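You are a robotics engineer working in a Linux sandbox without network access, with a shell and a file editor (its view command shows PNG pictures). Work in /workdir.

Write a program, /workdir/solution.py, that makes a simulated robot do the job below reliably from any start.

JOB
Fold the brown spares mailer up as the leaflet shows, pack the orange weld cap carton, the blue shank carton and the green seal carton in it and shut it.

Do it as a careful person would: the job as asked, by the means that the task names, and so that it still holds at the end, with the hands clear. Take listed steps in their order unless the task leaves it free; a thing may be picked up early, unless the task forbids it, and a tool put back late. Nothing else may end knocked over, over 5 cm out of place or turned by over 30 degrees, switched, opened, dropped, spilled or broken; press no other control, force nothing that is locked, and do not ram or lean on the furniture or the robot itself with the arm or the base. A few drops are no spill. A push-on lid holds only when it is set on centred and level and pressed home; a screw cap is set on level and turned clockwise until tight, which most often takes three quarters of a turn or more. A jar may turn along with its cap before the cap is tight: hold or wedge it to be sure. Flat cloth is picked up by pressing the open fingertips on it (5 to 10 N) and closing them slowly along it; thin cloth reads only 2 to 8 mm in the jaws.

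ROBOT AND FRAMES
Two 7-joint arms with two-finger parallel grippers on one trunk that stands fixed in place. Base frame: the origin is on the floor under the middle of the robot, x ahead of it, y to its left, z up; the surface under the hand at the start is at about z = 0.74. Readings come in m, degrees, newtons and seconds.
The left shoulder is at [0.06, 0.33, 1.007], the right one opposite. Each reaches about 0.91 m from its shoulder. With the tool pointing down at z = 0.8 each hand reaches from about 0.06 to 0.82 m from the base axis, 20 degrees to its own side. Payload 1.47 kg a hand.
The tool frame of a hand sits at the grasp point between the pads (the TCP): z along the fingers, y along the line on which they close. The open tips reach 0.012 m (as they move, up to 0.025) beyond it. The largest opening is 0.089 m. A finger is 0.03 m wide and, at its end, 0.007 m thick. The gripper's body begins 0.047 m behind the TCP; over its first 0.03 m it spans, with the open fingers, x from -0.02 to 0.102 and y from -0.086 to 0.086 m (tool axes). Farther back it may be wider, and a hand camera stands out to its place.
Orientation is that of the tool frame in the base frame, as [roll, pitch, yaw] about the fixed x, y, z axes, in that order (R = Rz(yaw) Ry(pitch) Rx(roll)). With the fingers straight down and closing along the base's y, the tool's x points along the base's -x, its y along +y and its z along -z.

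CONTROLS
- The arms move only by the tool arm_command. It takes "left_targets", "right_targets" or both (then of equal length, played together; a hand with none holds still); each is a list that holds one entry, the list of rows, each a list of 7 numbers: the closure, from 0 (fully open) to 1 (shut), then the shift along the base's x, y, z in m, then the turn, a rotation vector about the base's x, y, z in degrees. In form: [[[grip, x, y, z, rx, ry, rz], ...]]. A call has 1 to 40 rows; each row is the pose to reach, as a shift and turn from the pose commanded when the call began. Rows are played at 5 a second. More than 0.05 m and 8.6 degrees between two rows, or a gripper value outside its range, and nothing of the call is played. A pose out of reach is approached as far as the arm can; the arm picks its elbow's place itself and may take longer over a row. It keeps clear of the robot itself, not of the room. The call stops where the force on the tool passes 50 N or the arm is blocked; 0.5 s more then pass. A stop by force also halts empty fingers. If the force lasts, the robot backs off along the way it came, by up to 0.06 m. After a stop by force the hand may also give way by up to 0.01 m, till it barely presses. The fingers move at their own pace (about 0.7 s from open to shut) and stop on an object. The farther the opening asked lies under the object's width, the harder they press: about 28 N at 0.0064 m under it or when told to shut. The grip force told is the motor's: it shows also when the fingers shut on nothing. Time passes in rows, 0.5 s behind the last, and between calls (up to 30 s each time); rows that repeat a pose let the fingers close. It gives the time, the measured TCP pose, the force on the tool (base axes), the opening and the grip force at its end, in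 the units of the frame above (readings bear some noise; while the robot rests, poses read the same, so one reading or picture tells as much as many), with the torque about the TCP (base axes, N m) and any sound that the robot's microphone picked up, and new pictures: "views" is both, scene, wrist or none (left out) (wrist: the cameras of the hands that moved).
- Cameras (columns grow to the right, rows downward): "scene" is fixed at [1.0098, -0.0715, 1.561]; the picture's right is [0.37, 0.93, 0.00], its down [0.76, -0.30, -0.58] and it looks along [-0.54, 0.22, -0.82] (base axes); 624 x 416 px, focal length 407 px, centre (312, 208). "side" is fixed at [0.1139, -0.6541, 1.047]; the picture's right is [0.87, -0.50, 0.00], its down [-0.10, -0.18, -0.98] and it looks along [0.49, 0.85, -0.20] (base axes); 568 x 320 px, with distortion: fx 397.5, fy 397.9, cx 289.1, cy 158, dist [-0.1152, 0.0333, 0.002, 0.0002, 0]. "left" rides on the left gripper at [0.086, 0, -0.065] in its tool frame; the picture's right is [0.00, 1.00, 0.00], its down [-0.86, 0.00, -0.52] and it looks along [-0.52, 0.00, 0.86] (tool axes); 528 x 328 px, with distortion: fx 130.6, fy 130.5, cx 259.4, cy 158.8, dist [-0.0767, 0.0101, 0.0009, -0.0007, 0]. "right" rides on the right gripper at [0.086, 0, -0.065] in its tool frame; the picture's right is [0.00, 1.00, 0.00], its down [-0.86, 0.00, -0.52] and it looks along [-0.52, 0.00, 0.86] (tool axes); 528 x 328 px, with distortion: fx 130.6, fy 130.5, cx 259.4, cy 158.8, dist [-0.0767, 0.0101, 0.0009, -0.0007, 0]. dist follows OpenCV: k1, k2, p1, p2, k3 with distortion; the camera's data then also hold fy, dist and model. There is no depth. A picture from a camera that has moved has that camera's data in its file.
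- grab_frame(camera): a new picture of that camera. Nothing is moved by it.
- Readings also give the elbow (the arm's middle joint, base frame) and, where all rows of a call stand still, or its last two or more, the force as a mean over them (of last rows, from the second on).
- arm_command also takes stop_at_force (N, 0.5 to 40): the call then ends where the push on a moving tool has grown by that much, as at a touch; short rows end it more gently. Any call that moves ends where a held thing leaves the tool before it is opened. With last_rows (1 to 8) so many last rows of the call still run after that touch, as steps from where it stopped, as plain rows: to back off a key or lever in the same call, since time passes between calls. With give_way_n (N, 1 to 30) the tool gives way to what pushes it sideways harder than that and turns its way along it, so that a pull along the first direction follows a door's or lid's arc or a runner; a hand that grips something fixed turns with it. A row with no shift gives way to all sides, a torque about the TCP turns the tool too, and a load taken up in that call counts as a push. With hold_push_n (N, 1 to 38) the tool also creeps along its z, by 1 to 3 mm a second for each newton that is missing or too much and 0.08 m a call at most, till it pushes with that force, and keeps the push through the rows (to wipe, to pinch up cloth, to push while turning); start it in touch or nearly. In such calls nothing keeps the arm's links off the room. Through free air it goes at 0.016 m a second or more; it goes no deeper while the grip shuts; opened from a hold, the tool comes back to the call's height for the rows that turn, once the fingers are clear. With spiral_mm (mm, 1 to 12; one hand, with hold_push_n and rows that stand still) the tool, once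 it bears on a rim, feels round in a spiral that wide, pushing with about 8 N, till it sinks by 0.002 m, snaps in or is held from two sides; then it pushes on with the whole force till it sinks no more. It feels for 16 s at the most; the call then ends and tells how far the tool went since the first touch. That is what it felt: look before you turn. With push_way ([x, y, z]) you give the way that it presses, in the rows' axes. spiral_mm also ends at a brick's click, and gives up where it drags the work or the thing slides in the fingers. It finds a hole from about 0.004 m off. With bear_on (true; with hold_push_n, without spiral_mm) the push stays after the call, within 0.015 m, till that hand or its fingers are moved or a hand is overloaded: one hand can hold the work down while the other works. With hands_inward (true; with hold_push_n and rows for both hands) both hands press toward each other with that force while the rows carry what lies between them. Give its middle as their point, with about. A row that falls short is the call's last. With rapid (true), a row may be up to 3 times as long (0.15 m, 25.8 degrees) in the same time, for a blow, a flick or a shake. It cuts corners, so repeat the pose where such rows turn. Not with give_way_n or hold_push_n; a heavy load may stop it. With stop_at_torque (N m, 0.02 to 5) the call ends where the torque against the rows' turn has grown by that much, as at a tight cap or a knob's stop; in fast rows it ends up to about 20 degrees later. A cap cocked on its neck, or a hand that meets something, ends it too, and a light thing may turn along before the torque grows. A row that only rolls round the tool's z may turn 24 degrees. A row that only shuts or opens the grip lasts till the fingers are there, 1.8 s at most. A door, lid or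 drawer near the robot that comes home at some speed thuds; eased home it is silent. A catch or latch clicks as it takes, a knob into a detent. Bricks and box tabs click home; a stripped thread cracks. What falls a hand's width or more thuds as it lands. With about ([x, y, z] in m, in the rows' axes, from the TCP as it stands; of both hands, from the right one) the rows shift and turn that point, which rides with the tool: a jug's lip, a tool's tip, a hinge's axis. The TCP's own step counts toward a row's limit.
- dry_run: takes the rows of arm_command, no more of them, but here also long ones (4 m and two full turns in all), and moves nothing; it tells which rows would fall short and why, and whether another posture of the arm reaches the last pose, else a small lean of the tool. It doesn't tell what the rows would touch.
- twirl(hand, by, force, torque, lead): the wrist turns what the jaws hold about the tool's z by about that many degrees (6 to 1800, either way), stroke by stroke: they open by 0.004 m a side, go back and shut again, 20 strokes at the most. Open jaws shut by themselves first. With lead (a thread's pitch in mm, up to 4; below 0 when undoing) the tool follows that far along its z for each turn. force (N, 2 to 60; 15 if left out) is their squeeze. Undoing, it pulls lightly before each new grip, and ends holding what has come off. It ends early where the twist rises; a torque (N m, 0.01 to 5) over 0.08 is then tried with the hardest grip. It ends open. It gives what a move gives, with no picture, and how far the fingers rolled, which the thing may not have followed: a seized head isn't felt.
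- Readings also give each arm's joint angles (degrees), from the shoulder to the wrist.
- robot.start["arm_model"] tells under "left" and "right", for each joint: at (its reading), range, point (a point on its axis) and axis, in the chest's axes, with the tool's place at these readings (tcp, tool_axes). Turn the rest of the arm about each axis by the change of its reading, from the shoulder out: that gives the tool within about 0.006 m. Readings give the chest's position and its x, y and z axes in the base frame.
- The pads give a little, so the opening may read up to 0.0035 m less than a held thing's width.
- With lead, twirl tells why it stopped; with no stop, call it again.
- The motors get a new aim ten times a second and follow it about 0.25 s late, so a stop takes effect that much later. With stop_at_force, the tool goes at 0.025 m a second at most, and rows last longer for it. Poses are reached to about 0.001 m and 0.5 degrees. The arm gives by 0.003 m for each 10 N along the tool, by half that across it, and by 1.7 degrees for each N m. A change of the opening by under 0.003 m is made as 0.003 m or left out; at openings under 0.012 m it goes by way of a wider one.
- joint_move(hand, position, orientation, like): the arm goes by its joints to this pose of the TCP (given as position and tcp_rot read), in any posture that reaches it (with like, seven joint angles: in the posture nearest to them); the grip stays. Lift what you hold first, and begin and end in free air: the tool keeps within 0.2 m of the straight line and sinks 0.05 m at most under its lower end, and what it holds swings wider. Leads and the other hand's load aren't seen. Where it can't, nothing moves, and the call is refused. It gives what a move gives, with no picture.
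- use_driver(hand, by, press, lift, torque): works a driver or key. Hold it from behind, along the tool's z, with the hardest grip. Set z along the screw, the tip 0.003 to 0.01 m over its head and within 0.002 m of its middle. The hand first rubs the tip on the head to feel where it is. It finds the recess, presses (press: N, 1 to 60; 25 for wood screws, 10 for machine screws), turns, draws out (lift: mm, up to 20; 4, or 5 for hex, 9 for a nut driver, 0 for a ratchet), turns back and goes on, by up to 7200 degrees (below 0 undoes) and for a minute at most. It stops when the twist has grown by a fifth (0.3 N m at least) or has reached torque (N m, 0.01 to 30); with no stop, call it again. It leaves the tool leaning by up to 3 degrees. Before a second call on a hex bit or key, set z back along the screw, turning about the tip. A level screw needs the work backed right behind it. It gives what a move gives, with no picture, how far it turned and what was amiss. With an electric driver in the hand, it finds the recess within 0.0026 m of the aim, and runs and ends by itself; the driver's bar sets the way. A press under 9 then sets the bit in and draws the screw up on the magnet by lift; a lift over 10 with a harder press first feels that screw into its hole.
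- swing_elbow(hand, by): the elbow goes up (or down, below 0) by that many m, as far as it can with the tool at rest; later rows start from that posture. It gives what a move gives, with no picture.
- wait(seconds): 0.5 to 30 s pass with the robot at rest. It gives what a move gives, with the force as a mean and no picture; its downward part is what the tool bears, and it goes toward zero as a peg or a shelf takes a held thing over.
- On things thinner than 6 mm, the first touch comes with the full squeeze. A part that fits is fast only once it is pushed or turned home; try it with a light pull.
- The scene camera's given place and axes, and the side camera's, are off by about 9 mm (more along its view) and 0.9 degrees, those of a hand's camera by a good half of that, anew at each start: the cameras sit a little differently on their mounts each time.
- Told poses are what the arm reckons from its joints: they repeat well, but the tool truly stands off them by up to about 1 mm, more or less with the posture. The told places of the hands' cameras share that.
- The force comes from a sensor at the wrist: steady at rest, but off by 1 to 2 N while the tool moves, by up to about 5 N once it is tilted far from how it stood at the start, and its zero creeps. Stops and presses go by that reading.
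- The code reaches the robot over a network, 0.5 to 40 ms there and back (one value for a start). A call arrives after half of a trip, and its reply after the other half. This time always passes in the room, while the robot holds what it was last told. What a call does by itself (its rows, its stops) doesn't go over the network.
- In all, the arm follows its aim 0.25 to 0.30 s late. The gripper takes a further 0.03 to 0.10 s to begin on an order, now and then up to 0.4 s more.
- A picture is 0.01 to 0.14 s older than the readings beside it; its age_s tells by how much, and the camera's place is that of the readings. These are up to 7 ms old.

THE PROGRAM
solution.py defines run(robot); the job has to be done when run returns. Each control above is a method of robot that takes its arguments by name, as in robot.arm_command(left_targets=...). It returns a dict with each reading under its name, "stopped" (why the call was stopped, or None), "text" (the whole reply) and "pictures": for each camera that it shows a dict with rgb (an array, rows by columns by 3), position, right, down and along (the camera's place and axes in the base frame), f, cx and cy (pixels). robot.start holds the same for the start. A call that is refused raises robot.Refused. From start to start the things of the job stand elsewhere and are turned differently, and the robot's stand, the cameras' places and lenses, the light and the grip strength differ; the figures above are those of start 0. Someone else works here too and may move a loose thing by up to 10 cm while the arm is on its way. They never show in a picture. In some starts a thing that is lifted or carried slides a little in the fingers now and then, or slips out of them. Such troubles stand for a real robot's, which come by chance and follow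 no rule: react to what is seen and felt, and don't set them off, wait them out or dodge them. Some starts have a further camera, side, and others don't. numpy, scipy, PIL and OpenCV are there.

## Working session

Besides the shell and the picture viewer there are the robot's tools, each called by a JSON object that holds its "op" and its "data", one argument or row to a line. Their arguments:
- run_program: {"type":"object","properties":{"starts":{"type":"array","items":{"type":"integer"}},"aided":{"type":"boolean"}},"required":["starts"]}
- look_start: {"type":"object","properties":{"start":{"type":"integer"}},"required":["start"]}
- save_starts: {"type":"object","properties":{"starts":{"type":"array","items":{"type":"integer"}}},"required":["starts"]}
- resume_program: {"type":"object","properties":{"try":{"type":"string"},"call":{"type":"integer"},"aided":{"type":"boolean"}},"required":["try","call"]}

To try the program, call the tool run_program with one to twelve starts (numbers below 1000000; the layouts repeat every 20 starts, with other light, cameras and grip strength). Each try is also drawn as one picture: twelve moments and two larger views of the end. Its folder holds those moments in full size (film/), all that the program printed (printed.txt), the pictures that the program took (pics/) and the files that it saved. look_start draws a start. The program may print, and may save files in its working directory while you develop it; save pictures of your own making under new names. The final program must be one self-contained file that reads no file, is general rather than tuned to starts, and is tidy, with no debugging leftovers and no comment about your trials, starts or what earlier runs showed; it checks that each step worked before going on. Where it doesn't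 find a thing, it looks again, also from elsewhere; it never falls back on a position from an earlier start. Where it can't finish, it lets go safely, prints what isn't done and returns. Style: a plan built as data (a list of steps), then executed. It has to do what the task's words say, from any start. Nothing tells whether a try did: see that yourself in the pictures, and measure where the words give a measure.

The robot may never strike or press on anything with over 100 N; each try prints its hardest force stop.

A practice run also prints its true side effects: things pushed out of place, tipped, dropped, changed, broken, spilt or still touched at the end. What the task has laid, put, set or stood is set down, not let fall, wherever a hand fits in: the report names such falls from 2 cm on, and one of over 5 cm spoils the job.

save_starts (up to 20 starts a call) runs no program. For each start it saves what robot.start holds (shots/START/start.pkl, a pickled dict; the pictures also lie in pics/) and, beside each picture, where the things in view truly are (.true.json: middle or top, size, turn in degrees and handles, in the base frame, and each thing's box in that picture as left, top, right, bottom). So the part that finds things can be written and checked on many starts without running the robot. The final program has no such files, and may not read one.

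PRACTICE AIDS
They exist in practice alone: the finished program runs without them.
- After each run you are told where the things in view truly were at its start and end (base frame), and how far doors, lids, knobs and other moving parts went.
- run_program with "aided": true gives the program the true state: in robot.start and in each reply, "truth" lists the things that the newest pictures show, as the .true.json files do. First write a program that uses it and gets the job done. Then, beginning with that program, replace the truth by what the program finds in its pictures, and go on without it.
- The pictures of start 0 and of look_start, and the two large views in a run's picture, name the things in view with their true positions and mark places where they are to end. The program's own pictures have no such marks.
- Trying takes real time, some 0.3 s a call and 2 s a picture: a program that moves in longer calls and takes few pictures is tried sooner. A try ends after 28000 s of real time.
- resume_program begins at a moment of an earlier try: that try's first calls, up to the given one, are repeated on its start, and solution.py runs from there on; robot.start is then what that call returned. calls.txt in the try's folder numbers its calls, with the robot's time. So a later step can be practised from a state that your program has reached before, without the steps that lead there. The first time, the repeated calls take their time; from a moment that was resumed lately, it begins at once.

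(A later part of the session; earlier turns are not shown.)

```bash
cd /workdir; cat src/motion.py src/blank.py; cat src/dev.py
```

```text
import re

import cv2
import numpy as np
from scipy.spatial.transform import Rotation

HANDS = ('left', 'right')
OPEN = 88.8
TABLE_TOP = 740.
SHOULDER = np.array([330, 60])
TO_BASE = np.array([[0., 1, 0], [-1, 0, 0], [0, 0, 1]])


class Trouble(Exception):
    """A step did not work."""


def cos_sin(degrees):
    return np.array([np.cos(np.radians(degrees)), np.sin(np.radians(degrees))])


def turned(points, degrees):
    c, s = cos_sin(degrees)
    return np.asarray(points, float) @ np.array([[c, s], [-s, c]])


def wrap(degrees, period=360):
    return (degrees + period / 2) % period - period / 2


def attitude(cam, lean):
    """Tool axes: fingers down, camera toward azimuth cam, body leaning by the vector lean."""
    tilt = Rotation.from_rotvec([-lean[1], lean[0], 0], degrees=True)
    return (tilt * Rotation.from_euler('z', cam, degrees=True)).as_matrix() * [1, -1, -1]


def tip_reach(width):
    """How far the finger tips stand beyond the TCP at this opening."""
    return np.sqrt(55 ** 2 - (width / 2 - 9) ** 2) - 29.9


def pose(x, y, z, cam, lean=(0, 0), width=0):
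    """A hand's pose: the point midway between its tips, its attitude and its opening."""
    return np.array([x, y, z, cam, *lean, width], float)


def standing(x, y, z, cam, lean=(0, 0), width=0):
    """The pose whose lowest tip corner is at height z."""
    up = np.abs(attitude(cam, lean)[2])
    return pose(x, y, z + 15 * up[0] + (width / 2 + 7) * up[1], cam, lean, width)


def shifted(p, x=0, y=0, z=0, width=None):
    q = p + [x, y, z, 0, 0, 0, 0]
    q[6] = p[6] if width is None else width
    return q


def drawn_back(p, distance, width=None):
    """The pose from which the fingers come to p along their own length."""
    return shifted(p, *attitude(p[3], p[4:6])[:, 2] * -distance, width)


def mirrored(p, side):
    """A pose written for the right side of the box, on the side +1 (right) or -1 (left)."""
    return p if side > 0 else p * [-1, 1, 1, -1, -1, 1, 1] + [0, 0, 0, 180, 0, 0, 0]


def placed(p, frame):
    """A pose given in a frame (x, y, yaw), in the table's frame."""
    return np.array([*(turned(p[:2], frame[2]) + frame[:2]), p[2], p[3] + frame[2],
                     *turned(p[4:6], frame[2]), p[6]])


def inverse(frame):
    return np.array([*-turned(frame[:2], -frame[2]), -frame[2]])


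def bearing_and_roll(hand, p):
    """The angles of the arm's first and last joint with the elbow up and the hand upright at p."""
    side = 1 if hand == 'right' else -1
    bearing = np.degrees(np.arctan2(SHOULDER[0] - side * p[0], p[1] - SHOULDER[1]))
    return bearing, bearing + (90 - p[3]) * side


def stretch(hand, p):
    """How far from its shoulder an arm has to reach for the pose p; a lean toward the shoulder shortens that."""
    out = p[:2] - SHOULDER * [1 if hand == 'right' else -1, 1]
    return np.hypot(*out) + 4.5 * p[4:6] @ out / np.hypot(*out)


def untwisted(hand, p):
    """The pose, turned about the vertical as far as is needed to keep the wrist well within its range."""
    roll = bearing_and_roll(hand, p)[1]
    turn = (roll - np.clip(roll, -150, 150)) * (1 if hand == 'right' else -1)
    return np.r_[p[:3], p[3] + turn, turned(p[4:6], turn), p[6]]


def falls_short(text, count):
    """Whether a reply tells of more than a few missed rows, or of the last of count rows."""
    few = re.findall(r'can: row (?:\d+, ){0,2}(\d+) \(', text)
    return text.count('short by') > sum(int(last) < count for last in few)


class Arms:
    """Moves the hands through poses in the table's frame: mm, x to the right, y ahead, z from the top."""

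    def __init__(self, robot):
        self.robot = robot
        self.reply = robot.start
        self.top = TABLE_TOP
        self.clicks = 0
        self.aim = {h: self.measured(h, 270 if h == 'right' else -90) for h in HANDS}

    def tcp(self, p):
        axes = TO_BASE @ attitude(p[3], p[4:6])
        return (TO_BASE @ p[:3] + [0, 0, self.top] - axes[:, 2] * tip_reach(p[6])) / 1000, axes

    def width(self, hand):
        return self.reply[hand + '_grip_width'] * 1000

    def force(self, hand):
        return TO_BASE.T @ self.reply.get(hand + '_mean force', self.reply[hand + '_ft_force'])

    def measured(self, hand, cam=None, width=None):
        cam = self.aim[hand][3] if cam is None else cam
        width = self.width(hand) if width is None else width
        axes = TO_BASE.T @ Rotation.from_euler('xyz', self.reply[hand + '_tcp_rot'], degrees=True).as_matrix()
        tip = TO_BASE.T @ self.reply[hand + '_position'] * 1000 + axes[:, 2] * tip_reach(width)
        out = np.hypot(*axes[:2, 2])
        lean = -axes[:2, 2] * np.degrees(np.arctan2(out, -axes[2, 2])) / max(out, 1e-9)
        flat = attitude(0, lean).T @ axes[:, 0]
        return pose(*tip - [0, 0, self.top], cam + wrap(np.degrees(np.arctan2(-flat[1], flat[0])) - cam), lean, width)

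    def take_stock(self):
        """In free air: where a hand is not at the pose that it was sent to, goes on from where it is."""
        for hand in HANDS:
            seen = self.measured(hand, width=self.aim[hand][6])
            if np.abs(seen - self.aim[hand]).max() > 2.5:
                self.aim[hand] = seen

    def rows(self, paths, speed, hold):
        count = max(map(len, paths.values()))
        paths = {h: np.array([self.aim[h], *p, *[p[-1]] * (count - len(p))]) for h, p in paths.items()}
        rows = {h: [] for h in paths}
        for i in range(count):
            steps = [p[i + 1] - p[i] for p in paths.values()]
            n = max(max(np.linalg.norm(d[:3]) * 5 / speed, (abs(d[3]) + np.hypot(*d[4:6])) / 8) for d in steps)
            for h, p in paths.items():
                rows[h] += list(np.linspace(p[i], p[i + 1], max(1, int(np.ceil(n))) + 1)[1:])
        return {h: r + r[-1:] * hold for h, r in rows.items()}

    def command(self, hand, rows):
        start, start_axes = self.tcp(self.aim[hand])
        out = []
        for p in rows:
            point, axes = self.tcp(p)
            turn = Rotation.from_matrix(axes @ start_axes.T).as_rotvec(degrees=True)
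            out.append([float(np.clip(1 - p[6] / OPEN, 0, 1)), *(point - start).tolist(), *turn.tolist()])
        return [out]

    def move(self, paths, speed=200, hold=0, feel=None):
        """Plays the hands' paths together. With feel (N), ends at a touch and tells whether there was one."""
        rows = self.rows(paths, speed, hold)
        resting = {h: self.aim[h] for h in HANDS if h not in rows}
        options = {} if feel is None else {'stop_at_force': feel}
        while True:
            batch = {h: r[:40] for h, r in rows.items()}
            done = len(next(iter(batch.values())))
            self.reply = self.robot.arm_command(
                **{h + '_targets': self.command(h, r) for h, r in batch.items()}, **options)
            self.clicks += str(self.reply.get('heard')).count('click')
            stopped = self.reply['stopped']
            if stopped or falls_short(self.reply['text'], done):
                self.aim = {h: self.measured(h, batch[h][done // 2][3] if h in batch else None,
                                             self.aim[h][6] if feel or h not in batch else None) for h in HANDS}
                if stopped and feel:
                    return True
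                if not stopped or 'held thing' not in stopped:
                    raise Trouble(stopped or 'a pose is out of reach')
                done = max(1, int(re.search(r'row (\d+)', stopped).group(1)) - 1)
                rows.update({h: [p] * len(next(iter(rows.values()))) for h, p in resting.items()})
            else:
                self.aim.update({h: r[-1] for h, r in batch.items()})
            rows = {h: r[done:] for h, r in rows.items()}
            if not next(iter(rows.values())):
                return False

    def swing(self, hand, p):
        """Goes by the joints to a pose in free air, with the elbow up and the wrist untwisted."""
        bearing, roll = bearing_and_roll(hand, p)
        point, axes = self.tcp(shifted(p, width=self.aim[hand][6]))
        self.reply = self.robot.joint_move(
            hand=hand, position=point.tolist(), like=[float(bearing), 0, 0, 115, 0, 70, float(wrap(roll))],
            orientation=Rotation.from_matrix(axes).as_euler('xyz', degrees=True).tolist())
        self.aim[hand] = shifted(p, width=self.aim[hand][6])
from motion import *

CARD = 2.5
HINGE_Z = 1.4
BASE_X, BASE_Y = 93.3, 54.1
WALL = 50.5
EAR_X = 90.
LID_Y, TUCK_Y = 105.1, 209.7
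WING_X = 82.


def make_panels():
    """The flat blank in its own frame (mm; y toward the lid): for each panel its parent, crease and outline."""
    def strip(half, y0, y1):
        return [(-half, y0), (half, y0), (half, y1), (-half, y1)]

    panels = {
        'base': (None, (0, 0), (1, 0), strip(BASE_X, -BASE_Y, BASE_Y)),
        'front': ('base', (0, -BASE_Y), (0, -1), strip(EAR_X, -BASE_Y - WALL, -BASE_Y)),
        'back': ('base', (0, BASE_Y), (0, 1), strip(EAR_X, BASE_Y, LID_Y)),
        'lid': ('back', (0, LID_Y), (0, 1), strip(WING_X, LID_Y, TUCK_Y)),
        'tuck': ('lid', (0, TUCK_Y), (0, 1), [(-79, TUCK_Y), (79, TUCK_Y), (79, 234), (73, 248), (59, 254),
                                              (-59, 254), (-73, 248), (-79, 234)]),
    }
    ear = np.array([(90, 56.5), (140.5, 56.5), (140.5, 85), (115, 101.5), (90, 103)])
    for side in (1, -1):
        for name, parent, outline in (
                ('front ear', 'front', ear * [1, -1]), ('back ear', 'back', ear),
                ('wing', 'lid', [(WING_X, 108), (96, 113), (108, 127), (124, 152), (124, 188), (WING_X, 202)]),
                ('outer', 'base', [(BASE_X, -54), (144.4, -54), (144.4, 54), (BASE_X, 54)]),
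                ('top', ('outer', side), [(144.4, -51), (151.2, -51), (151.2, 51), (144.4, 51)]),
                ('inner', ('top', side), [(151.2, -51), (200, -48), (200, 48), (151.2, 51)])):
            outline = np.multiply(outline, [side, 1])
            panels[name, side] = parent, outline[0], (side, 0), outline
    return panels


PANELS = make_panels()


def panel_places(angles):
    """Each panel's turn and shift from its flat place, for the given angles of the creases."""
    places = {None: (np.eye(3), np.zeros(3))}
    for name, (parent, crease, out, _) in PANELS.items():
        axes, shift = places[parent]
        fold = cv2.Rodrigues(np.radians(angles.get(name, 0.)) * np.array([out[1], -out[0], 0.]))[0]
        pivot = np.array([*crease, HINGE_Z])
        places[name] = axes @ fold, shift + axes @ (pivot - fold @ pivot)
    return places
import sys,os,glob,pickle,builtins,traceback
import numpy as np
from motion import *
import job,fold
np.set_printoptions(precision=1,suppress=True,linewidth=200)
_f=open('log.txt','a')
def print(*a): builtins.print(*a,file=_f,flush=True)
job.print=lambda t: print('  T:',t.split(': ',1)[-1][:70])
NM={'blue':'blue shank carton','green':'green seal carton','orange':'orange weld cap carton'}
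def key(n):
    w=n.split(); sd={'left':-1,'right':1}.get(w[0])
    if not sd: return w[0]
    return {'wall top':'top','inner wall':'inner','outer wall':'outer','lid wing':'wing'}.get(' '.join(w[1:]),' '.join(w[1:])),sd
def ab(k): return k if isinstance(k,str) else 'lr'[k[1]>0]+''.join(x[0] for x in k[0].split())
def tb(m): return np.array([-m['centre'][1]*1000,m['centre'][0]*1000,wrap(m['yaw']+90)])
class Rb:
    upto=0
    def __init__(s,rb,n): s.rb=rb; s.n=n; s.start=rb.start; s.Refused=rb.Refused; s.truth={}; s.take(rb.start)
    def take(s,r):
        for t in r.get('truth') or []: s.truth[t['name'].replace('brown spares mailer ','')]=t
    def __getattr__(s,k):
        def f(**kw):
            s.n+=1
            if s.n<=s.upto: return {**s.start,'stopped':None,'text':''}
            r=getattr(s.rb,k)(**kw)
            if k=='grab_frame': s.take(r)
            if r.get('heard'): print('  heard',s.n,r['heard'])
            for l in r['text'].split('\n'):
                if 'short' in l: print('  !',s.n,l[:200])
            if r.get('stopped') and not ('held thing' in r['stopped'] and 'pack' not in s.what and 'crease' not in s.what) and not 'stop_at_force' in kw: print('  stop',s.n,r['stopped'][:60],*[TO_BASE.T@r[h+'_ft_force'] for h in HANDS])
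            return r
        return f
class Dev(job.Job):
    loud=()
    def views(s,hands=HANDS):
        s.robot.truth={}; return super().views(hands)
    def tang(s): return {key(n):t['now'] for n,t in s.robot.truth.items() if 'now' in t}
    def looked(s,views,q):
        m=s.robot.truth.get('brown spares mailer'); T=s.tang(); S=s.sight; A=S.angles
        want=job.PLAN[s.k].creases or {}
        ks=[k for k in job.PANELS if k!='base' and (k in want and k[0] not in ('top',) or abs(T.get(k,A.get(k,0))-A.get(k,0))>7 and not (k[0] in('outer','top','inner','front ear','back ear') and s.k>7) or k in('front','back') and s.k in(7,9))]
        o=' '.join(f"{ab(k)}={A.get(k,0):.0f}"+(f"/{T[k]:.0f}" if k in T else '') for k in ks)
        e=np.r_[(S.box-tb(m))[:2],wrap(S.box[2]-tb(m)[2])] if m else np.zeros(3)
        print(f'[{s.robot.n}] q={q:.2f}',np.int32(np.round(S.box)),f"err{e}" if np.abs(e).max()>1.6 else '',o, *[f'{h[0]}q3={s.arms.reply[h+"_joint angles"][2]:.0f}' for h in HANDS if abs(s.arms.reply[h+"_joint angles"][2])>45])
        pickle.dump((views,s.sight,s.robot.truth),open(f'look{s.robot.n}.pkl','wb')) if s.keep else None
    def spotted(s,name):
        if s.aided and s.k>1: s.views(['right' if s.cartons[name][0][0]>s.sight.box[0] else 'left']) if NM[name] not in s.robot.truth or s.arms.aim['left'][6]<80 and s.arms.aim['left'][6]>20 or 20<s.arms.aim['right'][6]<80 else None
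        t=s.robot.truth.get(NM[name]); f,size=s.cartons[name]
        e=np.r_[(f-tb(t))[:2],wrap(f[2]-tb(t)[2],180)] if t else np.zeros(3)
        if s.k==1 or np.abs(e).max()>3 or tuple(size)!=job.CARTONS[name]: print(f'[{s.robot.n}]',name,np.int32(np.round(f)),size if tuple(size)!=job.CARTONS[name] else '',f"err{e}" if np.abs(e).max()>3 else '')
    def note(s,lab,cams=None):
        if s.robot.n<s.robot.upto or not (s.loud is True or lab in s.loud or s.step in s.loud): return
        A=s.arms; o=''
        if s.aided:
            s.views(cams or (('right',) if s.side>0 else ('left',))); m=s.robot.truth.get('brown spares mailer')
            if m: o=f"d{tb(m)-s.sight.box} t{m['tilt']} "
            o+=' '.join(f'{ab(k)}={v:.0f}' for k,v in s.tang().items() if abs(v)>1.5 and not (k[0] in('outer','top','inner') and s.k>9) and not (k[0].endswith('ear') and s.k>7 and abs(v-90)<2))
        print(f'[{s.robot.n}]',lab,o,'|',*[f"{h[0]} e{A.measured(h,width=A.aim[h][6])[:3]-A.aim[h][:3]} F{A.force(h)}"+(f" w{A.width(h):.1f}/{A.reply[h+'_grip_force']:.1f}" if A.width(h)>.5 else '')+(f" q3={A.reply[h+'_joint angles'][2]:.0f}" if abs(A.reply[h+'_joint angles'][2])>45 else '') for h in HANDS])
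def main(robot,resume=None,stop=99,only=None,cls=None,upto=0,fresh=0,**kw):
    rb=Rb(robot,0); j=(cls or Dev)(rb); k0=0; hist={}; j.keep=False
    if resume:
        hist=pickle.load(open(glob.glob(f'/workdir/runs/{resume[0]:03d}_*/hist.pkl' if isinstance(resume[0],int) else f'/workdir/runs/{resume[0]}/hist.pkl')[0],'rb')); k0=resume[1]
        rb.n,a,d=hist[k0]; j.__dict__.update(d); j.arms.__dict__.update(a)
    rb.upto=upto; ts=Arms.take_stock
    if upto: Arms.take_stock=lambda a: ts(a) if rb.n>upto else None
    j.__dict__.update(kw); j.aided=bool(rb.truth) or bool(resume)
    for k in list(only or range(k0,len(job.PLAN)))+[99]:
        hist[k]=pickle.loads(pickle.dumps((rb.n,{a:b for a,b in j.arms.__dict__.items() if a in('aim','top')},{a:b for a,b in j.__dict__.items() if a not in('robot','arms','loud','keep','drops')})))
        pickle.dump(hist,open('hist.pkl','wb'))
        if k>=stop or k==99: print(f'== stop {k} @{rb.n}'); break
        st=job.PLAN[k]; rb.what=st.what; j.k=k; j.step=(st.args[0] if st.action is job.Job.at_edge else st.action).__name__; j.side=st.args[0] if st.args and st.args[0] in (1,-1) else 1
        if fresh:
            rb.n=fresh; fresh=0; j.arms.aim={h:j.arms.measured(h,c) for h,c in zip(HANDS,getattr(j,"cams",(180,0)))}
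            if not getattr(j,"nolook",0): j.look({c:a[0] for c,a in (st.creases or {}).items()})
        print(f'=={k} {j.step[:10]} @{rb.n}')
        try: ok=j.carry_out(st)
        except SystemExit: return
        except Exception: print(traceback.format_exc(-2)[-500:]); return
        if k==0: print(' top',round(j.arms.top,1))
        if k==1: print(' edge',round(j.edge,1),round(j.right_end)); j.looked([],0); [j.spotted(n) for n in j.cartons]
        if not ok: print('FAILED',st.what); return
```

```bash
cd /workdir; cat src/job.py
```

```text
from collections import namedtuple
from contextlib import suppress
from itertools import product

from fold import *

WORK_X = -20.
REACH = 705.
SIDE_REACH = 500.
LEAFLET_Y = 390.
FINGER_ROOM = 20.6
WIDEST_GRIP = 70
HEADROOM = 45
TURNS = range(-540, 541, 90)
MIDDLE = np.array([0, 44])
SLOTS = {'orange': (-33, 25), 'blue': (16, -15), 'green': (35, 25)}


def middle(frame):
    """The point about which the flat blank turns in the least room."""
    return frame[:2] + turned(MIDDLE, frame[2])


def footprint(frame, size):
    return turned(rim(CORNERS[[0, 2, 6, 4], :2] * size[:2], 12), frame[2]) + frame[:2]


def gap(points, others):
    return np.linalg.norm(points[:, None] - others, axis=2).min(initial=1000)


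def cage(corners, frame, play, z):
    """The two hands' poses with their shut fingers in two inner corners of the flat blank.

    A hand leans in where the way is long, and out near its shoulder, where an upright finger would judder."""
    c, s = np.abs(cos_sin(frame[2]))
    spots = frame[:2] + turned(corners + np.sign(corners) * [play + 15 * c + 7 * s, play + 15 * s + 7 * c], frame[2])
    far = np.hypot(*(spots * [[-1, 1], [1, 1]] - SHOULDER).T)
    leans = np.clip((420 - far) / 8.5, 0, 20) * (corners[:, 1].min() < 0) - np.maximum(0, far - REACH) / 3.5
    return [standing(*spot, z, cam, (0, lean)) for spot, cam, lean in zip(spots, (180, 0), leans)]


def within_hand(points, p):
    """How many of these points lie in or close to the fingers, the body or the camera of a hand at the pose p."""
    x, y, up = ((points - p[:3]) @ attitude(p[3], p[4:6]) * [1, 1, -1]).T
    y, half = np.abs(y), p[6] / 2
    return np.sum((up > 0) & (np.abs(x) < 18) & (y > half - 5) & (y < half + 12)
                  | (up > 55) & (np.abs(x) < 35) & (y < 60 + .75 * half)
                  | (up > 95) & (np.abs(x) < 58) & (y < 60) | (up > 85) & (np.abs(x - 60) < 58) & (y < 30))


class Job(Folder):
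    """Finds the things, brings the blank to the table's edge and carries the cartons."""

    def __init__(self, robot):
        super().__init__(robot)
        self.cartons = {}
        self.parking = np.zeros((0, 2))
        self.blocked = []
        self.carrier = None
        self.right_end = None

    def views(self, hands=HANDS):
        return [View(h, self.robot.grab_frame(camera=h)['pictures'][h], self.arms.top) for h in hands]

    def either_side(self, x, y, z, out, cam=0, lean=0):
        """Brings the open hands to either side of a point and takes their pictures."""
        paths = {}
        for hand, side in zip(HANDS, (-1, 1)):
            p, q = self.arms.aim[hand], shifted(mirrored(pose(out, y, z, cam, (lean, 0), OPEN), side), x=x)
            high = max(p[2], z)
            paths[hand] = [shifted(p, z=max(0, min(high, 130) - p[2])), shifted(q, z=high - z), q]
        self.arms.move(paths)
        self.arms.take_stock()
        return self.views()

    def overview(self, x=0, y=0):
        return self.either_side(x, y + 480, 260, 270, 90) + self.either_side(x, y + 400, 260, 270)

    def over_blank(self, cam=0):
        x, y = middle(self.sight.box)
        return self.either_side(x, np.clip(y, 330, self.edge + 250), 120, 160, cam, 10 * (cam == 0))

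    def survey(self):
        """Finds the blank from high up, and the height of the table by touch."""
        for hand, side in sorted(zip(HANDS, (-1, 1)), key=lambda pair: -pair[1] * self.arms.aim[pair[0]][0]):
            self.arms.swing(hand, mirrored(pose(270, 400, 260, 0), side))
        views = self.overview()
        self.sight.search(views, 300, 180)
        if self.sight.fit(views, calibrate=True) < .6:
            raise Trouble('the blank is not to be seen')
        self.find_table(views)
        panels = [p.mean(0) for p in np.split(card_rims(self.sight.box, {})[0], RIM_ENDS[:-1]) if len(p) > 55]
        touch = pose(*min(panels, key=lambda p: np.hypot(p[0], p[1] - 350))[:2], 0, 0)
        self.arms.move({'right': [shifted(touch, z=140), shifted(touch, z=45)]})
        view, = self.views(['right'])
        on_card = self.sight.on_table(view, view.brown, np.array([[touch[:2]]])).item() > .5
        felt = self.arms.move({'right': [shifted(touch, z=-30)]}, speed=15, feel=4)
        top = self.arms.top + self.arms.aim['right'][2] - CARD * on_card
        if not felt or abs(top - TABLE_TOP) > 15:
            raise Trouble('the table is not felt where it should be')
        self.arms.top = top
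        self.arms.aim = {h: self.arms.measured(h) for h in HANDS}

    def find_table(self, views):
        front = self.sight.table_edge(views, (0, -1), np.arange(-480., -150), np.arange(-400., 300, 5))
        if front is None:
            raise Trouble("the table's edge is not to be seen")
        self.edge = -front
        end = self.sight.table_edge(views, (1, 0), np.arange(250., 700), self.edge + np.arange(10., 350, 5))
        self.right_end = min(end or SIDE_REACH, SIDE_REACH)

    def calibrate(self):
        """Finds how the cameras sit on the hands from views of the blank, and then the table's edge and the cartons."""
        high = self.overview()
        self.sight.search(high, 120, 36)
        low = self.over_blank(90) + self.over_blank()
        if self.sight.fit(high + low, calibrate=True, reaches=(8, 8, 5, 3, 2, 2)) < .8:
            raise Trouble('the blank is not seen well')
        self.find_table(high + low)
        for name in CARTONS:
            if not self.spot(high + low, name):
                self.find(name)

    def spot(self, views, name, near=None):
        """Looks for a carton in these views, on the whole table or near a point."""
        table = [-620, self.edge - 10], [self.right_end + 10, self.edge + 480]
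        found = self.sight.find_carton(views, name, table if near is None else (near - 125, near + 125))
        if found is None or found[0] > 9:
            return False
        frame, size = found[1:]
        before = self.cartons.get(name, [frame])[0][2]
        self.cartons[name] = np.array([*frame[:2], before + wrap(frame[2] - before, 180)]), size
        return True

    def find(self, name):
        """Looks for a carton over the whole table, from one place after another."""
        for x, y in ((0, 0), (-130, 0), (100, 0), (0, 100), (0, -80)):
            if self.spot(self.overview(x, y), name):
                return
        raise Trouble(f'the {name} carton is not to be seen')

    def look_under(self, hand, name):
        """Looks for a carton under a hand, and if it is not there, over the whole table."""
        if not self.spot(self.views([hand]), name, self.arms.aim[hand][:2]):
            self.find(name)

    def look(self, expected=None):
        """Finds the mailer again from close by and measures its creases, of which some are expected at new angles."""
        before, expected = self.sight.angles, expected or {}
        for attempt in range(4):
            box, self.sight.angles = self.sight.box, {**before, **expected}
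            if attempt == 2:
                self.sight.search(self.overview(), 200, 45 if self.sight.angles else 180)
            views = self.beside_box() if self.sight.angles and abs(self.sight.box[2]) < 30 else self.over_blank()
            views += [self.before_wing(side) for side in (1, -1) if ('wing', side) in expected]
            share = self.sight.measure(views, before, expected)
            self.looked(views, share)
            if share > .55 and np.hypot(*(self.sight.box - box)[:2]) < 20:
                return views
        raise Trouble('the mailer is not to be seen')

    def beside_box(self):
        if max(abs(self.aim(h)[0]) < 150 or abs(self.aim(h)[3] - cam) > 40 for h, cam in zip(HANDS, (180, 0))):
            self.stand_by(180, 0)
        x, y, _ = self.sight.box
        tall = self.sight.angles.get('tuck', 0) > 40 > self.sight.angles.get('lid', 0)
        return self.either_side(x, max(y, 300), 230 if tall else 110, 170, 0, 10)

    def before_wing(self, side):
        """A view from the front, in which a wing of the lid stands out against the table."""
        outside = pose(250, -40, 205, 270, width=OPEN)
        self.go(right=[outside, pose(42, -40, 205, 270, (0, -15), OPEN)], side=side)
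        view, = self.views([HANDS[side > 0]])
        self.go(right=outside, side=side)
        return view

    def room(self, points):
        """How far these points lie outside of where the blank will pass and the hands will work."""
        outline = card_rims(self.sight.box, {})[0][::3, :2]
        way = np.linspace(0, self.turning_point() - middle(self.sight.box), 8)
        return min(gap(points, np.vstack(outline + way[:, None])) - 35, np.abs(points[:, 0] - WORK_X).min() - 270)

    def turning_point(self):
        return np.array([WORK_X, max(self.edge + 150, 360)])

    def others(self, name):
        return np.vstack([footprint(*carton) for other, carton in self.cartons.items() if other != name])

    def remote(self, name, margin=0):
        """Whether a carton lies too near the leaflet or too far from the shoulder to be taken every way."""
        x, y, _ = self.cartons[name][0]
        return max(y - self.edge - 250, stretch(self.hand_for(name), pose(x, y, 0, 0)) - 570) > margin

    def misplaced(self, name):
        """Whether a carton is in the way, or is not easy to take where it lies."""
        frame, size = self.cartons[name]
        points = footprint(frame, size)
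        return gap(frame[None, :2], self.parking) > 12 and (
            self.room(points) < 0 or gap(points, self.others(name)) < 35 or self.remote(name))

    def hand_for(self, name):
        return HANDS[int(self.cartons[name][0][0] > self.sight.box[0])]

    def grip(self, name, turn, lean):
        """The pose that holds a carton, with the camera turned so far from its long side; lean goes by the camera."""
        frame, size = self.cartons[name]
        span = size[0] if turn % 180 else size[1]
        lowest = standing(0, 0, CARD + 2, 0, lean, span + 12)[2]
        return placed(pose(0, 0, max(size[2] - 13, 10, lowest), turn, turned(lean, turn), span), frame)

    def obstacles(self, name):
        """Points on the mailer and on the tops of the other cartons."""
        panels = np.split(card_rims(self.sight.box, self.sight.angles)[0], RIM_ENDS[:-1])
        tops = self.others(name)
        return np.vstack([*panels, *[(p + p.mean(0)) / 2 for p in panels], np.c_[tops, np.full(len(tops), 26)]])

    def best_grip(self, name, hand, turns, leans):
        """The turn and lean that keep the hand in reach and off everything, and its wrist untwisted."""
        def awkward(way):
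            grip = self.grip(name, *way)
            roll = abs(bearing_and_roll(hand, grip)[1])
            hits = sum(within_hand(obstacles, drawn_back(grip, d, grip[6] + 12)) for d in (0, 30, 65))
            hits += 10 * sum(np.all(np.abs(grip - p) < [15, 15, 15, 30, 6, 6, 5]) for p in self.blocked)
            camera_y = grip[1] + (112 + 1.7 * way[1][0]) * cos_sin(grip[3])[1]
            excess = np.maximum(0, [roll - 150, stretch(hand, grip) + 8 - REACH, camera_y - self.edge - LEAFLET_Y])
            return (roll + abs(grip[3] - self.arms.aim[hand][3]) / 5 + np.abs(way[1]) @ [2, 8] + 30 * hits
                    + excess @ [20, 40, 3])

        obstacles = self.obstacles(name)
        return min((way for way in product(turns, leans) if self.grip(name, *way)[6] < WIDEST_GRIP), key=awkward)

    def by_box(self, name):
        """Whether a carton lies in the folded box or close by it."""
        return bool(self.sight.folded and abs(self.cartons[name][0][0] - self.sight.box[0]) < 190)

    def take(self, name, hand, turns, leans):
        """Looks at a carton from just above, grips it lightly and lifts it. Returns the pose that held it."""
        height, by_box, views = 65, self.by_box(name), []
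        for _ in range(5):
            turn, lean = self.best_grip(name, hand, turns, leans)
            grip, now = self.grip(name, turn, lean), self.arms.aim[hand]
            if stretch(hand, grip) > REACH:
                raise Trouble(f'the {name} carton lies too far for this grip')
            over = drawn_back(grip, height, grip[6] + 12) if by_box else shifted(grip, z=height, width=OPEN)
            before = shifted(over, y=-50 * by_box, z=120 - over[2])
            x = self.sight.box[0] + (200 if hand == 'right' else -200) if by_box else grip[0]
            free = x, min(before[1], 620), before[2]
            detour = [shifted(now, y=-30 * by_box, z=max(0, 110 - now[2])), np.r_[free, now[3:]],
                      untwisted(hand, np.r_[free, over[3:]]), before]
            self.arms.move({hand: detour * int(np.abs(over - now).max() > 20) + [over]})
            views = views * by_box + self.views([hand])
            if self.spot(views, name, grip[:2]):
                self.spotted(name)
                if self.by_box(name) > by_box:
                    raise Trouble(f'the {name} carton lies by the box')
                if np.abs(self.grip(name, turn, lean) - grip).max() < 7:
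                    break
            elif height == 65:
                height = 100
            else:
                self.find(name)
                raise Trouble(f'the {name} carton is not where it was')
        else:
            raise Trouble(f'the {name} carton is not seen well')
        if self.cartons[name][1][2] > HEADROOM and not by_box:
            self.lay_flat(name, hand)
            raise Trouble(f'the {name} carton stood on its end')
        grip = self.grip(name, turn, lean)
        wide, tight = grip[6] + (12 if by_box else 16), grip[6] - 3
        self.arms.move({hand: [drawn_back(grip, 52 if by_box else 26, wide)]}, speed=80)
        if self.arms.move({hand: [shifted(grip, width=wide)]}, feel=5):
            self.blocked.append(grip)
            raise Trouble(f'a finger met something at the {name} carton')
        self.arms.move({hand: [shifted(grip, width=tight)]}, hold=3)
        self.note('gripped', (hand,))
        self.carrier = hand
        self.carry(name, hand, [drawn_back(grip, 38, tight)])
        return shifted(grip, width=tight)

    def lay_flat(self, name, hand):
        """Tips over a carton that stands on its end under the hand, away from the table's edge."""
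        frame, size = self.cartons[name]
        away = turned([0, 1], wrap(frame[2], 180))
        start, end = (pose(*frame[:2] + d * away, size[2] - 10, self.arms.aim[hand][3]) for d in (-40, size[2] / 3))
        self.arms.move({hand: [shifted(start, z=60)]}, hold=3)
        self.arms.move({hand: [start, end]}, feel=5)
        self.arms.move({hand: [shifted(self.arms.aim[hand], z=70, width=OPEN)]})
        self.look_under(hand, name)

    def carry(self, name, hand, path):
        self.arms.move({hand: path}, speed=120)
        if self.arms.reply[hand + '_grip_force'] < 2:
            self.carrier = None
            self.let_go()
            self.look_under(hand, name)
            raise Trouble(f'the {name} carton slipped out of the hand')

    def put(self, name, hand, place, yaw):
        """Lowers the carton till it touches and lets go, unless it meets something on the way. Tells whether it did."""
        self.carry(name, hand, [shifted(place, z=30)])
        self.arms.move({hand: [shifted(place, z=-1.5)]}, speed=20, feel=3)
        self.note('put', (hand,))
        if self.arms.aim[hand][2] > place[2] + 14:
            return False
        self.carrier = None
        self.cartons[name] = np.array([*place[:2], yaw]), self.cartons[name][1]
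        free = shifted(self.arms.aim[hand], z=1.5, width=place[6] + 12)
        self.arms.move({hand: [shifted(free, width=place[6]), free]}, hold=2)
        self.arms.move({hand: [shifted(free, z=70)]}, speed=80)
        self.arms.take_stock()
        self.spotted(name)
        return True

    def bring(self, name, hand, grip, way, place, yaw):
        """Carries a carton along a way to a place; if that is not free, back to where it was."""
        self.carry(name, hand, way)
        if not self.put(name, hand, place, yaw):
            self.carry(name, hand, way[::-1] + [shifted(grip, z=36)])
            self.put(name, hand, grip, self.cartons[name][0][2])
            raise Trouble(f'the place for the {name} carton is not free')

    def park(self, name):
        """Sets a carton down on the nearest free spot at the side of the table. For a far one, the hand leans."""
        def crowded(spot):
            points = footprint(spot, size)
            return max(0, 12 - self.room(points), 55 - gap(points, self.others(name)))

        hand = self.hand_for(name)
        frame, size = self.cartons[name]
        spots = [np.array([x, y, 90]) for y in np.arange(self.edge + 70, min(self.edge + 275, 590), 25)
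                 for x in (range(-460, -300, 20) if hand == 'left' else range(260, int(self.right_end) - 30, 10))]
        spot = min(spots, key=lambda s: 100 * crowded(s) + np.hypot(*(s - frame)[:2]))
        if crowded(spot) > 35:
            raise Trouble(f'there is no room for the {name} carton')
        self.either_side(0, 400, 130, 300)
        far = stretch(hand, pose(*frame[:2], 0, 0)) > REACH - 10
        leans = product((0, 12, -12, 22, -22), (0, 9, -9, 18, -18) if size[0] > WIDEST_GRIP else (0,))
        grip = self.take(name, hand, TURNS, list(leans) if far else [(0, 0)])
        cam = 90 + wrap(round(grip[3] - self.cartons[name][0][2]), 180)
        place = pose(*spot[:2], grip[2], cam, turned(grip[4:6], cam - grip[3]), grip[6])
        self.bring(name, hand, grip, [shifted(place, z=36)], place, 90)
        self.parking = np.vstack([self.parking, spot[:2]])

    def slide(self, corners, frames):
        """Sets a finger on the table in each of two inner corners of the blank, and slides it through the frames."""
        def go(stations, speed, feel=None):
            return self.arms.move(dict(zip(HANDS, zip(*[cage(corners, *s) for s in stations]))), speed, feel=feel)

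        first, last = frames[0], frames[-1]
        go([(first, 12, 100), (first, 12, 32)], 200)
        if go([(first, 12, 5)], 25, feel=5):
            raise Trouble('a finger met something beside the blank')
        go([(first, 10, -2.2), (first, 1.2, -2.2)], 20)
        go([(frame, 1.2, -2.2) for frame in frames], 35)
        go([(last, 1.2, 1), (last, 6, 2), (last, 8, 70)], 100)
        self.sight.box = last

    def stroke(self, diagonal, goal):
        """The way toward the goal with the fingers on one diagonal of the blank: its drawbacks, corners and frames."""
        def off_table(frame, pairs, play, margin):
            return max(0, self.edge + margin - min(p[1] for pair in pairs for p in cage(pair, frame, play, 0)))

        box = self.sight.box
        line = wrap(box[2] + 21 * diagonal, 180)
        end = np.clip(0, box[2] - line - 65, box[2] - line + 65)
        corners = np.outer([-1, 1], [140.5, 52 * diagonal]) * np.sign(cos_sin(box[2] + 21 * diagonal)[0])
        centre = self.turning_point() if abs(box[2]) > 15 else middle(goal)
        yaws = np.linspace(box[2], end, int(abs(box[2] - end) / 5) + 2)
        frames = [np.array([*(centre - turned(MIDDLE, yaw)), yaw]) for yaw in yaws]
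        frames = [f + [0, off_table(f, [corners, corners * [1, -1]] if end else [corners], 1.2, 17), 0] for f in frames]
        lean = max(-p[5] for p in cage(corners, box, 12, 0))
        unsafe = off_table(box, [corners], 12, 0) > 0 or abs(line) > 85
        drawbacks = unsafe, lean > 10, abs(end), abs(line) > 40, -diagonal * box[2]
        return drawbacks, corners, [box] + frames + [goal] * int(end == 0)

    def at_edge(self, fold):
        """Moves cartons aside, turns and slides the blank till its front wall overhangs the table's edge, and folds."""
        free_edge = max(self.edge - 6, STAND_Y + FINGER_ROOM) if self.cramped else self.edge - 20
        goal = np.array([WORK_X, free_edge + WALL + BASE_Y, 0])
        for _ in range(14):
            views = self.look()
            box = self.sight.box
            if np.all(np.abs(box - goal + [0, HOOK_X * np.radians(box[2]), 0]) < [15, 1.8 if self.cramped else 4, 2]):
                return fold(self)
            for name, (frame, _) in self.cartons.items():
                if self.misplaced(name):
                    self.spot(views, name, frame[:2])
            in_the_way = [name for name in CARTONS if self.misplaced(name)]
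            if in_the_way:
                self.attempt(self.park, in_the_way[0])
            elif np.all(np.abs(box - goal) < [15, 40, 5]):
                corners = np.array([[-146, 49.8], [146, 49.8]]) * [1, np.sign(box[1] - goal[1])]
                self.attempt(self.slide, corners, [box, np.array([box[0], goal[1], 0])])
            else:
                strokes = [self.stroke(diagonal, goal + [0, 8, 0]) for diagonal in (1, -1)]
                self.attempt(self.slide, *min(strokes, key=lambda stroke: stroke[0])[1:])
        raise Trouble("the blank does not come to the table's edge")

    def fetch(self, name):
        """Takes a carton that lies in the box or by it, and sets it down well beside it."""
        hand = self.hand_for(name)
        self.stand_by(180, 0)
        grip = self.take(name, hand, TURNS, list(product((0, 20), (0, 9, -9, 18, -18))))
        out = (262 - CARTONS[name][0] / 2) * (1 if hand == 'right' else -1)
        place = untwisted(hand, np.r_[self.sight.box[:2] + [out, -30], grip[2:]])
        lifted = shifted(drawn_back(grip, 50), z=18)
        way = [lifted, np.r_[lifted[0], place[1], lifted[2:]], np.r_[place[:2], lifted[2], place[3:]]]
        self.bring(name, hand, grip, way, place, self.cartons[name][0][2] + place[3] - grip[3])

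    def pack(self, name):
        """Lays a carton in its place in the box, with the hand leaning away from the lid."""
        if self.by_box(name):
            self.fetch(name)
        elif self.remote(name, 35):
            self.park(name)
        hand = self.hand_for(name)
        side = 1 if hand == 'right' else -1
        across = CARTONS[name][0] > WIDEST_GRIP
        self.stand_by(180, 0)
        grip = self.take(name, hand, TURNS[::2] if across else TURNS[1::2], [(0 if across else 20, 0)])
        cam, lean = (0, (0, -9)) if across else (270, (0, -20))
        slot = pose(side * SLOTS[name][0], SLOTS[name][1], CARD + grip[2] + 2 * across, cam, lean, grip[6])
        outside = pose(300, -40, grip[2] + 36, cam * 2 / 3, (-20 * (not across), 0), grip[6])
        over = [np.r_[x, slot[1] + y, slot[2] + 58, slot[3:]] for x, y in ((175, -15), (120, 0), (slot[0], 0))]
        outside, slot, *over = [placed(mirrored(p, side), self.sight.box) for p in (outside, slot, *over)]
        clear = shifted(grip, x=side * max(0, side * (outside[0] - grip[0])), z=36)
        self.bring(name, hand, grip, [clear, outside] + over, slot, self.sight.box[2])
        self.look_under(hand, name)
        self.spotted(name)
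        if self.sight.beyond_walls(self.cartons[name][0]) > -10:
            raise Trouble(f'the {name} carton is not in the box')
        self.go(**{hand: [shifted(self.aim(hand), y=-30, z=20), shifted(self.aim(hand), x=side * 150, y=-40, z=20)]})

    def let_go(self):
        """Sets down what is carried, opens the fingers a little and draws the hands back along their length."""
        self.arms.aim = {h: self.arms.measured(h, width=p[6] if h == self.carrier else None)
                         for h, p in self.arms.aim.items()}
        with suppress(Trouble, self.robot.Refused):
            if self.carrier:
                p = self.arms.aim[self.carrier]
                self.arms.move({self.carrier: [shifted(p, z=5 - p[2])]}, feel=3)
            eased = {h: [shifted(p, width=min(OPEN, p[6] + 12 * (p[6] > 2)))] for h, p in self.arms.aim.items()}
            self.arms.move(eased, hold=2)
        self.carrier = None
        with suppress(Trouble, self.robot.Refused):
            self.arms.move({h: [drawn_back(p, 70 * (p[2] < 200))] for h, p in self.arms.aim.items()}, speed=60)

    def attempt(self, action, *args):
        """Runs an action and tells whether it came to its end; if not, lets go."""
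        try:
            action(*args)
        except (Trouble, self.robot.Refused) as trouble:
            print(f'Trouble: {trouble}')
            self.let_go()
            return False
        return True

    def review(self, step):
        """Measures what a step has left behind, and pushes the box back if it is askew or near the edge."""
        self.look({crease: aim for crease, (aim, _, _) in step.creases.items()})
        if self.sight.folded and (abs(self.sight.box[2]) > 12 or self.sight.box[1] < self.edge + BASE_Y + 15):
            self.square_up()
            self.look()

    def carry_out(self, step):
        """Does a step and checks it, again if need be. Tells whether it worked.

        A fold that cannot be seen well counts only if the box has not drifted away from the finger."""
        for failures in range(step.tries):
            slack, before = min(3 * failures, 6), self.sight.box
            worked = self.attempt(step.action, self, *step.args)
            if step.creases is not None and not any(self.attempt(self.review, step) for _ in range(3)):
                return False
            if step.creases:
                stayed = np.hypot(*(self.sight.box - before)[:2]) < step.drift + 3 * slack
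                worked = stayed and all(low - slack <= self.sight.angles[crease] <= high + slack
                                        for crease, (_, low, high) in step.creases.items())
            if worked:
                return True
        return False


Step = namedtuple('Step', 'what action args creases tries drift', defaults=((), None, 4, np.inf))
SIDES = {'right': 1, 'left': -1}

PLAN = [
    Step('find the blank and the table', Job.survey),
    Step('calibrate the cameras and find the cartons', Job.calibrate),
    Step('crease the back wall', Job.at_edge, (Job.crease_back,), {'back': (40, 25, 110)}),
    Step('stand the front wall up', Job.at_edge, (Job.stand_front,), {'front': (85, 70, 105)}),
    Step('stand the back wall up', Job.stand_back, (), {'back': (85, 70, 105)}),
    Step('push the box away from the edge', Job.square_up, (), {}),
    *[Step(f'fold the {word} ears in', Job.fold_ears, (side,),
           {('front ear', side): (85, 60, 130), ('back ear', side): (85, 60, 130)}, drift=13)
      for word, side in SIDES.items()],
    *[Step(f'roll the {word} side wall over its ears', Job.roll_side, (side,),
           {('outer', side): (90, 80, 135), ('top', side): (92, 0, 180), ('inner', side): (87, 0, 180)})
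      for word, side in reversed(SIDES.items())],
    *[Step(f'pack the {name} carton', Job.pack, (name,), {}, tries=10) for name in SLOTS],
    Step('fold the tuck flap', Job.fold_tuck, (), {'tuck': (80, 70, 100)}),
    *[Step(f'fold the {word} wing', Job.fold_wing, (side,), {('wing', side): (90, 82, 104)})
      for word, side in SIDES.items()],
    Step('shut the lid', Job.shut, (), {'lid': (90, 85, 130)}),
]


def run(robot):
    job = Job(robot)
    for done, step in enumerate(PLAN):
        if not job.carry_out(step):
            print('Not done: ' + '; '.join(left.what for left in PLAN[done:]) + '.')
            return
    print('The mailer is folded, packed and shut.')
```

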